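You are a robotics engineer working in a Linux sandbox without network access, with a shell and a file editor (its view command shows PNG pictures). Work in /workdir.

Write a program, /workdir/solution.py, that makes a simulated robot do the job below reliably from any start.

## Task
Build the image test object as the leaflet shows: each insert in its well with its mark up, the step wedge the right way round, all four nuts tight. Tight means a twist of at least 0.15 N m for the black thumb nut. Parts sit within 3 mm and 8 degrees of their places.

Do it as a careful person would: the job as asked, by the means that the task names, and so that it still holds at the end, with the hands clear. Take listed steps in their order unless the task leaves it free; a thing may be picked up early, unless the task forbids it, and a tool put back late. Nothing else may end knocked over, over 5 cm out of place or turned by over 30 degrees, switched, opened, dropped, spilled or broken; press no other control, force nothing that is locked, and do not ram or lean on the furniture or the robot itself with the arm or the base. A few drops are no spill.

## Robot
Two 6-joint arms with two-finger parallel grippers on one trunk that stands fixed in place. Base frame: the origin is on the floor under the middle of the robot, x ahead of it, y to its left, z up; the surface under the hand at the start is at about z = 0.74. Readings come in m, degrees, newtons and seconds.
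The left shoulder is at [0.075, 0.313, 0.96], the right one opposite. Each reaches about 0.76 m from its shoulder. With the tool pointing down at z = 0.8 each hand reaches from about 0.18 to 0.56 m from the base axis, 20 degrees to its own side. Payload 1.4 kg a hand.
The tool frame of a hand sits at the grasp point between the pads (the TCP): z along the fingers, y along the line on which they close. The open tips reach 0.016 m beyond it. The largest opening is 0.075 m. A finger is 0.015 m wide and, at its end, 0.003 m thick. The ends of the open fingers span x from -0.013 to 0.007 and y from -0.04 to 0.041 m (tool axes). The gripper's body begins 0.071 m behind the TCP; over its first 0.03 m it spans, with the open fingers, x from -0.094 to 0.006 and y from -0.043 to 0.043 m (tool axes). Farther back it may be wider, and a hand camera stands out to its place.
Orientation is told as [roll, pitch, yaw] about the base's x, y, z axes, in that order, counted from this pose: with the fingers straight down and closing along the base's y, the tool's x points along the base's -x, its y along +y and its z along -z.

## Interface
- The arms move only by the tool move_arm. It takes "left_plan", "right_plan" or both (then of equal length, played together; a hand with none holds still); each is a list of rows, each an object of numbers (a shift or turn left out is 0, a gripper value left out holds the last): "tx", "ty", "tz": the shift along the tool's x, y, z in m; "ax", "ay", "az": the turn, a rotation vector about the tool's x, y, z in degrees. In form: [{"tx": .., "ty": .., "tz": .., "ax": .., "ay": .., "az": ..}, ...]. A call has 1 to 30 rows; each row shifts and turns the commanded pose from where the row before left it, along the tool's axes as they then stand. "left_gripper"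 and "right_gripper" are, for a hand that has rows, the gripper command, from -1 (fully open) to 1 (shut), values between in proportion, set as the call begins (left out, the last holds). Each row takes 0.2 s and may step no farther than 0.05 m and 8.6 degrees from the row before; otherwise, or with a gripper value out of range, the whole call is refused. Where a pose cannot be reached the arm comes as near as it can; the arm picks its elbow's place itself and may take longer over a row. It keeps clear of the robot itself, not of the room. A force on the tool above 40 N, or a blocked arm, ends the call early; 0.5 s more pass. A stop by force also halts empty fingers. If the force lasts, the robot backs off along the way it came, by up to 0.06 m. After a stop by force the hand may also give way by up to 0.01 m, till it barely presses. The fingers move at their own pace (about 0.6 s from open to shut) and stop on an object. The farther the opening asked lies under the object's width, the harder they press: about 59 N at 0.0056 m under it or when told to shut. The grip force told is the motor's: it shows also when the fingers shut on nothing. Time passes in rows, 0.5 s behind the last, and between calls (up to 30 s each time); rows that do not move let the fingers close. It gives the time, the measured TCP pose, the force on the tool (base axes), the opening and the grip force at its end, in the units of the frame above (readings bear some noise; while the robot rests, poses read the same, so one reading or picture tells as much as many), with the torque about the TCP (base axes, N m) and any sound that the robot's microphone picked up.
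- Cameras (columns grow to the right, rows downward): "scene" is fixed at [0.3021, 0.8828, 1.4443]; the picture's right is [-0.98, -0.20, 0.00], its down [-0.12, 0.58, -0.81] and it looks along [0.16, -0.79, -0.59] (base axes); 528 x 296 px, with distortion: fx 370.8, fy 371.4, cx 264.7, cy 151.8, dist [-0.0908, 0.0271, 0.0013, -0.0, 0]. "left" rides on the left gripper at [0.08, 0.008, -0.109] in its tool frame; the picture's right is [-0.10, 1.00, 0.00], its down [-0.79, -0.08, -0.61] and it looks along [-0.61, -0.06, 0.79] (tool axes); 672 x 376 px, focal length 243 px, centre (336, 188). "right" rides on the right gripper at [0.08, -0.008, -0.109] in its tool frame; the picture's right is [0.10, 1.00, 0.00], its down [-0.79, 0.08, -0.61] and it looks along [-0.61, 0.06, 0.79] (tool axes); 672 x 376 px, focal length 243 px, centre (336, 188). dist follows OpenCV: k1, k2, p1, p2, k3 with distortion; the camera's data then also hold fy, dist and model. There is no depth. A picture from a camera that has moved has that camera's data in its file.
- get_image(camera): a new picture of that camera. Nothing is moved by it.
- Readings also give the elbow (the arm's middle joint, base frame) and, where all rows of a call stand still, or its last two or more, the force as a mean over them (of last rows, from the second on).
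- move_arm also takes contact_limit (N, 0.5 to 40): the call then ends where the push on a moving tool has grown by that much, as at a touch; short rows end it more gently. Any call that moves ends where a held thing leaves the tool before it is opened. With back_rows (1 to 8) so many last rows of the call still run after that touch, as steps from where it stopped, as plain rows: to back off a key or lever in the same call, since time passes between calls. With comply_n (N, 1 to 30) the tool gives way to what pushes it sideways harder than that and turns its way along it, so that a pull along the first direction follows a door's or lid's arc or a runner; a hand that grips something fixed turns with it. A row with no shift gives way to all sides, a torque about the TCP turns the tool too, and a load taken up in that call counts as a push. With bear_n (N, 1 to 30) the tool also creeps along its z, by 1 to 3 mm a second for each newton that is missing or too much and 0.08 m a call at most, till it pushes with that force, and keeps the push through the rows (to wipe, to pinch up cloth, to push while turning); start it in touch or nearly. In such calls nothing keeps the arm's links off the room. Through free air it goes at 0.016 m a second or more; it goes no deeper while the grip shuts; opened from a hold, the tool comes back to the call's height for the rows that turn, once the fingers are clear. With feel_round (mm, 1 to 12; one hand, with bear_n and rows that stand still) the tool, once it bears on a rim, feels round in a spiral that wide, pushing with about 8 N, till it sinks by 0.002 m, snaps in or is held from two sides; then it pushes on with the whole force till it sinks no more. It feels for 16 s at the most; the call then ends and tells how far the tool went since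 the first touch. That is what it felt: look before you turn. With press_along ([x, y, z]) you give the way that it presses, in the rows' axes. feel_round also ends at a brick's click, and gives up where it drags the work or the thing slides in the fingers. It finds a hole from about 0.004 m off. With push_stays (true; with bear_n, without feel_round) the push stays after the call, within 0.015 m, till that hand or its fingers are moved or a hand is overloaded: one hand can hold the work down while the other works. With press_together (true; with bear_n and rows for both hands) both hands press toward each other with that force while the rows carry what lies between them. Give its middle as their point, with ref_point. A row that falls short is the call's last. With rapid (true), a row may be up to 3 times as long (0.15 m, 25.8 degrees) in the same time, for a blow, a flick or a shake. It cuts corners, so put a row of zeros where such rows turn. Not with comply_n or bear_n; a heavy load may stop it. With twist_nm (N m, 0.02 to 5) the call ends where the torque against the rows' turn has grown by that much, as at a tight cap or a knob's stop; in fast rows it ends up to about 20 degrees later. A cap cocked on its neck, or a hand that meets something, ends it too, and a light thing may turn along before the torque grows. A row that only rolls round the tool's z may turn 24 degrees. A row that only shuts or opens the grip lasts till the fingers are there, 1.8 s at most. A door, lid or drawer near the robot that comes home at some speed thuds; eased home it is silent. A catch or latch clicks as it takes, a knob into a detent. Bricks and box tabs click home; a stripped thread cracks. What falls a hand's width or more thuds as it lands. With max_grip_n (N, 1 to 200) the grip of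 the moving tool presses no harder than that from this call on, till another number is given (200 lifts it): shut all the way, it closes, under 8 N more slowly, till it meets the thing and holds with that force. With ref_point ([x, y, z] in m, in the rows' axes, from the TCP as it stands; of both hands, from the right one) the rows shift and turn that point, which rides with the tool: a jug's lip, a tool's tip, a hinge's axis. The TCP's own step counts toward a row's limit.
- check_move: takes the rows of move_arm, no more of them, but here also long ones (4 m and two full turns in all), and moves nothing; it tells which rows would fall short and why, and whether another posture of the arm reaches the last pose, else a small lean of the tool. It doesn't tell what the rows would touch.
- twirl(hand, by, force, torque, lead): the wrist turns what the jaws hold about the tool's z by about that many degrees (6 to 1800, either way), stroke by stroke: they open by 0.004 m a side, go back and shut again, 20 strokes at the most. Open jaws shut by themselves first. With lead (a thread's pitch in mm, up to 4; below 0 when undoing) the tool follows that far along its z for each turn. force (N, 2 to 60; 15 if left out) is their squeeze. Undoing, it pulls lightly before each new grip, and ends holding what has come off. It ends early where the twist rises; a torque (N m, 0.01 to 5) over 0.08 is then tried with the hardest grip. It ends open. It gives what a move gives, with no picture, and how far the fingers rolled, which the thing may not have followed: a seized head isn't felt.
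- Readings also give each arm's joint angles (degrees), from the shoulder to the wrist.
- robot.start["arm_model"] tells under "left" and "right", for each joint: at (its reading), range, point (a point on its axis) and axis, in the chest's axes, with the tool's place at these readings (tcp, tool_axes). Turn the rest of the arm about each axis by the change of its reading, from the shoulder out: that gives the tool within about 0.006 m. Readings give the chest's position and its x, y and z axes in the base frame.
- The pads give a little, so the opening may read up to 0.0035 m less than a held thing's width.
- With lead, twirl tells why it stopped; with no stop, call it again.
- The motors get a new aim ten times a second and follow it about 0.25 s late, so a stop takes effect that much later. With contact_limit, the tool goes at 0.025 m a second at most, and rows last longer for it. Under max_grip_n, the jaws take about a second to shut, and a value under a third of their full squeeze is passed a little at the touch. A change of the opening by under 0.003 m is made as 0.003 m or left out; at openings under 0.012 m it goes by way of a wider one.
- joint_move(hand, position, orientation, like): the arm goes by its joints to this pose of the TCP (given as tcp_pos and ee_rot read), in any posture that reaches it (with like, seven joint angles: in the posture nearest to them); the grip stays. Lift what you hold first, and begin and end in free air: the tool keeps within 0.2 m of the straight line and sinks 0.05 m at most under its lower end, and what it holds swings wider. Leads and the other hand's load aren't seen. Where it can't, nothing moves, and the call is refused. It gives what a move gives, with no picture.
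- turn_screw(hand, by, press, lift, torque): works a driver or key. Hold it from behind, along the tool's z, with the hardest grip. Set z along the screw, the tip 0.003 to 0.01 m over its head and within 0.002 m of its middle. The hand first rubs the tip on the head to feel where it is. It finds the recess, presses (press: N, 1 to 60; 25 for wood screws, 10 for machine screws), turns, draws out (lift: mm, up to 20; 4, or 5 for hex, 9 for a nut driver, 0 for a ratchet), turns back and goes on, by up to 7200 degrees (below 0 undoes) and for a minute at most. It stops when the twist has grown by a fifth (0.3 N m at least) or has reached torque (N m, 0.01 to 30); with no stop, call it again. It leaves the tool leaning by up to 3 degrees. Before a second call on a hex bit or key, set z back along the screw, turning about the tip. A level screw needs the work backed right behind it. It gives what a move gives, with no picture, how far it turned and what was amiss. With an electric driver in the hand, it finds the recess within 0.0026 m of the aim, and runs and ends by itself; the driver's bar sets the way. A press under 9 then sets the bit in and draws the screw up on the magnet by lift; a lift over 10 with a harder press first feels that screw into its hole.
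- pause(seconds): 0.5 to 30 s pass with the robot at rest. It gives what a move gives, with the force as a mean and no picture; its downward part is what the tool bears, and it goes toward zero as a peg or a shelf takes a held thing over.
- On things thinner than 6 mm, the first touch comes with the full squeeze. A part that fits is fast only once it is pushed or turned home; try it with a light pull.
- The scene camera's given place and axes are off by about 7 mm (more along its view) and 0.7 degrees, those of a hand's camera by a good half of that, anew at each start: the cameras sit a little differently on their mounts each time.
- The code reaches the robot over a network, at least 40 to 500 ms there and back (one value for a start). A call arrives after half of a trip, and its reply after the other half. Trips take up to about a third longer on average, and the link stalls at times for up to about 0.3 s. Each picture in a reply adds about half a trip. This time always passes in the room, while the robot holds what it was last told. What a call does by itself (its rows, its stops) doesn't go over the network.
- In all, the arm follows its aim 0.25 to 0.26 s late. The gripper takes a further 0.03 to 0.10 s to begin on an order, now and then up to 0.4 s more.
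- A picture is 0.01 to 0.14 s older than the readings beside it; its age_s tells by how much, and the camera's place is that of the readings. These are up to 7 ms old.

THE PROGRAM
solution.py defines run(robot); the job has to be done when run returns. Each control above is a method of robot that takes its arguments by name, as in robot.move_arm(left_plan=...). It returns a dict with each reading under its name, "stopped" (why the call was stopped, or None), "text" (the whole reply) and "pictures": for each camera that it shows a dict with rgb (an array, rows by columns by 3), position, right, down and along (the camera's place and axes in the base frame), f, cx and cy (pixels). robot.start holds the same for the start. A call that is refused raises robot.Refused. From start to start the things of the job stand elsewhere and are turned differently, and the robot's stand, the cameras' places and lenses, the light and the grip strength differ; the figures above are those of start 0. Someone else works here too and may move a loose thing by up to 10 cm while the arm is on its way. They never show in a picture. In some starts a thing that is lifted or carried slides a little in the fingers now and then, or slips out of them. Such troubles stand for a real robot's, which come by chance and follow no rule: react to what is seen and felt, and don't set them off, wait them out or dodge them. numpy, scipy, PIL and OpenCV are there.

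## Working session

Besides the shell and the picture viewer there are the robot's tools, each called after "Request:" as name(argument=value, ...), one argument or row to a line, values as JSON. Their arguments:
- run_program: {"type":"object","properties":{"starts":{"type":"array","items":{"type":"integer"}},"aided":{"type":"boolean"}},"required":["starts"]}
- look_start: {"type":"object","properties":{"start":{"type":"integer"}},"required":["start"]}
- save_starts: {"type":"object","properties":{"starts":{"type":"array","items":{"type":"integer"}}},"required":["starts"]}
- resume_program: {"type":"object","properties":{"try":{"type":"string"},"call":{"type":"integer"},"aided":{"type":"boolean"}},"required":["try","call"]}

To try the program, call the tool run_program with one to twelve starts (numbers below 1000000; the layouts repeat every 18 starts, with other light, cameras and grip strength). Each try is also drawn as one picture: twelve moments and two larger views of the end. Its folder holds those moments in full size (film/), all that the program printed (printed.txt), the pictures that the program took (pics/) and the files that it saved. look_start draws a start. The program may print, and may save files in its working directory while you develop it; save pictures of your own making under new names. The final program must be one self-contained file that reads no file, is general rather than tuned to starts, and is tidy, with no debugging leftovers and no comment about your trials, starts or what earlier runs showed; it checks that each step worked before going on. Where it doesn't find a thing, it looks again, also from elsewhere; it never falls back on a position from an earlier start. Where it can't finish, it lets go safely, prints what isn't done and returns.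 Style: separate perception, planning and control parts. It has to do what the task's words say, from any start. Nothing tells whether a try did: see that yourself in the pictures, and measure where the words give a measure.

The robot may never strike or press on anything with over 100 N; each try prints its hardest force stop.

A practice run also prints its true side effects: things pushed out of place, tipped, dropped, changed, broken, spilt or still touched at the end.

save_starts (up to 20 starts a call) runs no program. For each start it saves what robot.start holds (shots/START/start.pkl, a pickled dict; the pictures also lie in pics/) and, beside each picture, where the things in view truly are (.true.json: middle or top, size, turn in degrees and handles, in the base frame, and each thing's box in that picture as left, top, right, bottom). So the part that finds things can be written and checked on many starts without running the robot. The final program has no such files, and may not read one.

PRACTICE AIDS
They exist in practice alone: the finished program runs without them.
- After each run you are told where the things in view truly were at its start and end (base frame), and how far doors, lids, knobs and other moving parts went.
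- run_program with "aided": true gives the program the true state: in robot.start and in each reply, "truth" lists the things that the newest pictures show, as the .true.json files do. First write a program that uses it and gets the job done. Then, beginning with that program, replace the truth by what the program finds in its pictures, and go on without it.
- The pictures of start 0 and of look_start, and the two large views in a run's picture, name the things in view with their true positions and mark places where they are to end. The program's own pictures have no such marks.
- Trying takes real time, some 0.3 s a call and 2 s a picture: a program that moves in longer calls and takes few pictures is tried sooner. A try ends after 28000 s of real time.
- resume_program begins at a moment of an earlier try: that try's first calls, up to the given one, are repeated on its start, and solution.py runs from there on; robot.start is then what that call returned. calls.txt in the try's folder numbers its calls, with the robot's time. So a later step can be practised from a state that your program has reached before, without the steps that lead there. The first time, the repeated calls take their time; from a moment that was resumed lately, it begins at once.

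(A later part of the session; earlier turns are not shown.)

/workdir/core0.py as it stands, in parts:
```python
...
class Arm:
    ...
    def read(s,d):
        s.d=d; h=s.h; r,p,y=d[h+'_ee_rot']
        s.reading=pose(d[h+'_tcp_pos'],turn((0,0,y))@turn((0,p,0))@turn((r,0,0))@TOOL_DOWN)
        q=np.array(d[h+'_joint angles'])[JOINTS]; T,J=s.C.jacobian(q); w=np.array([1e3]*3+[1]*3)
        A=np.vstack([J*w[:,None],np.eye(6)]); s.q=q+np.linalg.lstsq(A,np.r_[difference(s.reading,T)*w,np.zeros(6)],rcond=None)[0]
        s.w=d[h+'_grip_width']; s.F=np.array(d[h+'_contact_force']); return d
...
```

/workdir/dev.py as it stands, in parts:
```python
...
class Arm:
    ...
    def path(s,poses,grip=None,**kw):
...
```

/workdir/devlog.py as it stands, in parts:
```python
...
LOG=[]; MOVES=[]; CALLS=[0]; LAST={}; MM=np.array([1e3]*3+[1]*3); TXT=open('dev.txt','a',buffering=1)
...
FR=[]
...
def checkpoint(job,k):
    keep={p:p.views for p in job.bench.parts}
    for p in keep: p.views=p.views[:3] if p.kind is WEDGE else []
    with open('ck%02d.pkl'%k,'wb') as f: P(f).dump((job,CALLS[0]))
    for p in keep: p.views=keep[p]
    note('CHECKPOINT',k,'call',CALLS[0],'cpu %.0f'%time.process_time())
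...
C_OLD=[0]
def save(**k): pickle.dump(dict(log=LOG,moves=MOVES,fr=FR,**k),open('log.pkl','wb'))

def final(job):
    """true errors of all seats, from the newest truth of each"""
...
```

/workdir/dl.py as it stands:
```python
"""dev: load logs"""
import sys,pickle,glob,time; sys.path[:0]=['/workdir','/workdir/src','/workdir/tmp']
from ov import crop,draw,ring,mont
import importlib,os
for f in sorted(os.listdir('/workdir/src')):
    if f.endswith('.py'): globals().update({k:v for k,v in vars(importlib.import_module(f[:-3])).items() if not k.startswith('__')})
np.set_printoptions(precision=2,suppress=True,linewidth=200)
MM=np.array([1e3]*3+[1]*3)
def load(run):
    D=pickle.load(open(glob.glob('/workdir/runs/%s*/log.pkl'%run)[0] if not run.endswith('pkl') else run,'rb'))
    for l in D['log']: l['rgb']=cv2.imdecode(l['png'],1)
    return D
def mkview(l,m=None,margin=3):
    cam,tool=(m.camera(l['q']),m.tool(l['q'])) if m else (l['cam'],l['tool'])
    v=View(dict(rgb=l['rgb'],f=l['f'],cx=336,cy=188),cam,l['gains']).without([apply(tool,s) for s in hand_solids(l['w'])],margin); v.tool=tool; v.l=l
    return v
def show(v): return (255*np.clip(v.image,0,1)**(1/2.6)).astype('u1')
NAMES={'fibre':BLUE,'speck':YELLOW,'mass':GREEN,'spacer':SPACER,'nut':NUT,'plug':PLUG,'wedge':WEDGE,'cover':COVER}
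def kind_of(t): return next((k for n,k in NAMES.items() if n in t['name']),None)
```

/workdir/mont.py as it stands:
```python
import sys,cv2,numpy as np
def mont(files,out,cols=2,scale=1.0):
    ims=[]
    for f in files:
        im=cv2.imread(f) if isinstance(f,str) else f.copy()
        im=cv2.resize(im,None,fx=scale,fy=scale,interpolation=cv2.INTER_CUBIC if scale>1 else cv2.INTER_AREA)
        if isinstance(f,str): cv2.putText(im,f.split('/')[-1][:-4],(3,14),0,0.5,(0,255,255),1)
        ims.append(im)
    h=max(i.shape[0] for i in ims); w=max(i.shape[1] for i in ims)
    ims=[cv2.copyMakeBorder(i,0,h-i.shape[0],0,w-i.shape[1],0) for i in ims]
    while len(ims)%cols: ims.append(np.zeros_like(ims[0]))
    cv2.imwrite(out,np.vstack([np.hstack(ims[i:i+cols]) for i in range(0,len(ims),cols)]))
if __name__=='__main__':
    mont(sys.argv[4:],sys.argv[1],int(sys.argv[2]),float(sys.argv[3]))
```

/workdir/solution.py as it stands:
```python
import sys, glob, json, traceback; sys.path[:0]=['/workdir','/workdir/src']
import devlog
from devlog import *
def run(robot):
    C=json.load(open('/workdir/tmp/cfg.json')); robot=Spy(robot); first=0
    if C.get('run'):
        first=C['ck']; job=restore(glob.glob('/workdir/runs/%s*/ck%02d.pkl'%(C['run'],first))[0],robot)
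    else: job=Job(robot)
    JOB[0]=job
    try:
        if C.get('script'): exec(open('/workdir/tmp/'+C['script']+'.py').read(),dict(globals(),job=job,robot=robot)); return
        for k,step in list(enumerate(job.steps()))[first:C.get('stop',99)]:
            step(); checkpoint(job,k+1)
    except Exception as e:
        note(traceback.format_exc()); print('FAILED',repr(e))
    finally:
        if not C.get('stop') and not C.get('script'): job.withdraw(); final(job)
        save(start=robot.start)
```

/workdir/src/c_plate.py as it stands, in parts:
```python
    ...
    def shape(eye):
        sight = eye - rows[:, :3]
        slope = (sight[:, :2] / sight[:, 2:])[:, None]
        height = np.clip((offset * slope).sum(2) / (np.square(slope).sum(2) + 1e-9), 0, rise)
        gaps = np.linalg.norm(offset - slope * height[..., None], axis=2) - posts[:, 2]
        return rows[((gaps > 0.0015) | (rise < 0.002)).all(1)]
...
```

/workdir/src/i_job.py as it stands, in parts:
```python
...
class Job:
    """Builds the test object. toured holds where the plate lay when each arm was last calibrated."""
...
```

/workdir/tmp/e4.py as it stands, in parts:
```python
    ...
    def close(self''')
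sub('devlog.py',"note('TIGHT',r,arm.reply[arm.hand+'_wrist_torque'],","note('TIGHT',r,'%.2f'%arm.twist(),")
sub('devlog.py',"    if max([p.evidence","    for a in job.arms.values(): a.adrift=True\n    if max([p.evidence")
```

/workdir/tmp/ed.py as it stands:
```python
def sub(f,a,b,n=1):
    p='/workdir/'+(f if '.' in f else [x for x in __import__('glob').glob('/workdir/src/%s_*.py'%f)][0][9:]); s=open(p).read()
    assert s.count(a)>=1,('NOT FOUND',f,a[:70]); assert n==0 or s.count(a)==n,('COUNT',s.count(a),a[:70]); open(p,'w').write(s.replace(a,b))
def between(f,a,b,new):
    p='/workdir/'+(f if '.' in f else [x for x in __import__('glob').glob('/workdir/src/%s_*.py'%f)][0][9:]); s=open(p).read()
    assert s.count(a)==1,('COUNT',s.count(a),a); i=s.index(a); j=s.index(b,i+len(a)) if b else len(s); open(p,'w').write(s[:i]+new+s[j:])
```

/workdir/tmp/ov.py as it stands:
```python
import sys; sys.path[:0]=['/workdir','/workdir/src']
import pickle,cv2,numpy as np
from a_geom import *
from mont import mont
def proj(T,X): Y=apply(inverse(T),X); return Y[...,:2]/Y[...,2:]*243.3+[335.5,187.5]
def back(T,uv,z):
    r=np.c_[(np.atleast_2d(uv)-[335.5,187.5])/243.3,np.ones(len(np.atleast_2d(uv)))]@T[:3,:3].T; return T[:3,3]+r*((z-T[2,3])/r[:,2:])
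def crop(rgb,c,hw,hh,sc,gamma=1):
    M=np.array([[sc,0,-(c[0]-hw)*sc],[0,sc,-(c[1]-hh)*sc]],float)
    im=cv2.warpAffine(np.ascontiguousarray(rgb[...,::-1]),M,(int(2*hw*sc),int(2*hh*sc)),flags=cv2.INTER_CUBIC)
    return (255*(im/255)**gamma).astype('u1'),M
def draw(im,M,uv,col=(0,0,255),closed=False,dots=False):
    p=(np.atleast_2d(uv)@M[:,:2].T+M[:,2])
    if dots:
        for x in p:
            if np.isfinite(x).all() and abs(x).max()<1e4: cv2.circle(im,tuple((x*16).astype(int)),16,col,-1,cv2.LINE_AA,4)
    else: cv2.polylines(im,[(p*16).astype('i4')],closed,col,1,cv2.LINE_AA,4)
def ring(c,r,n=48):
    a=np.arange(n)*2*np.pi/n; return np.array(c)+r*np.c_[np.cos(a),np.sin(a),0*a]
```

View /workdir/tmp/m.png

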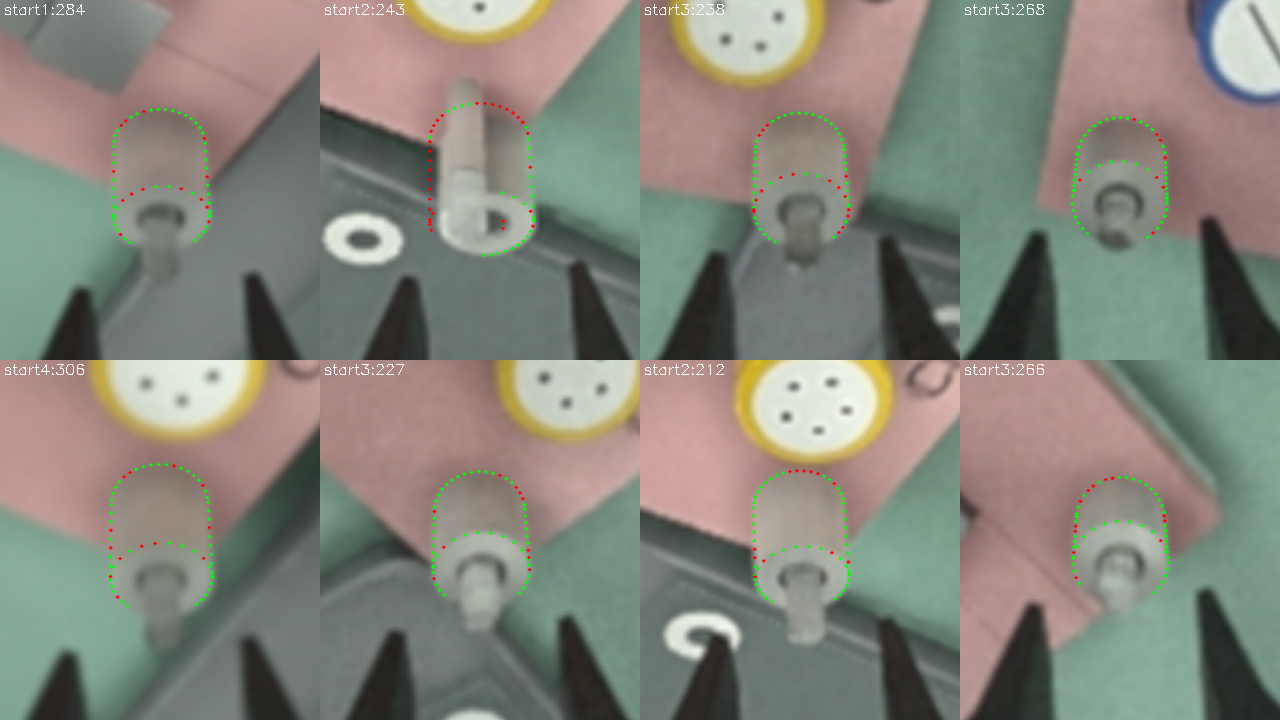

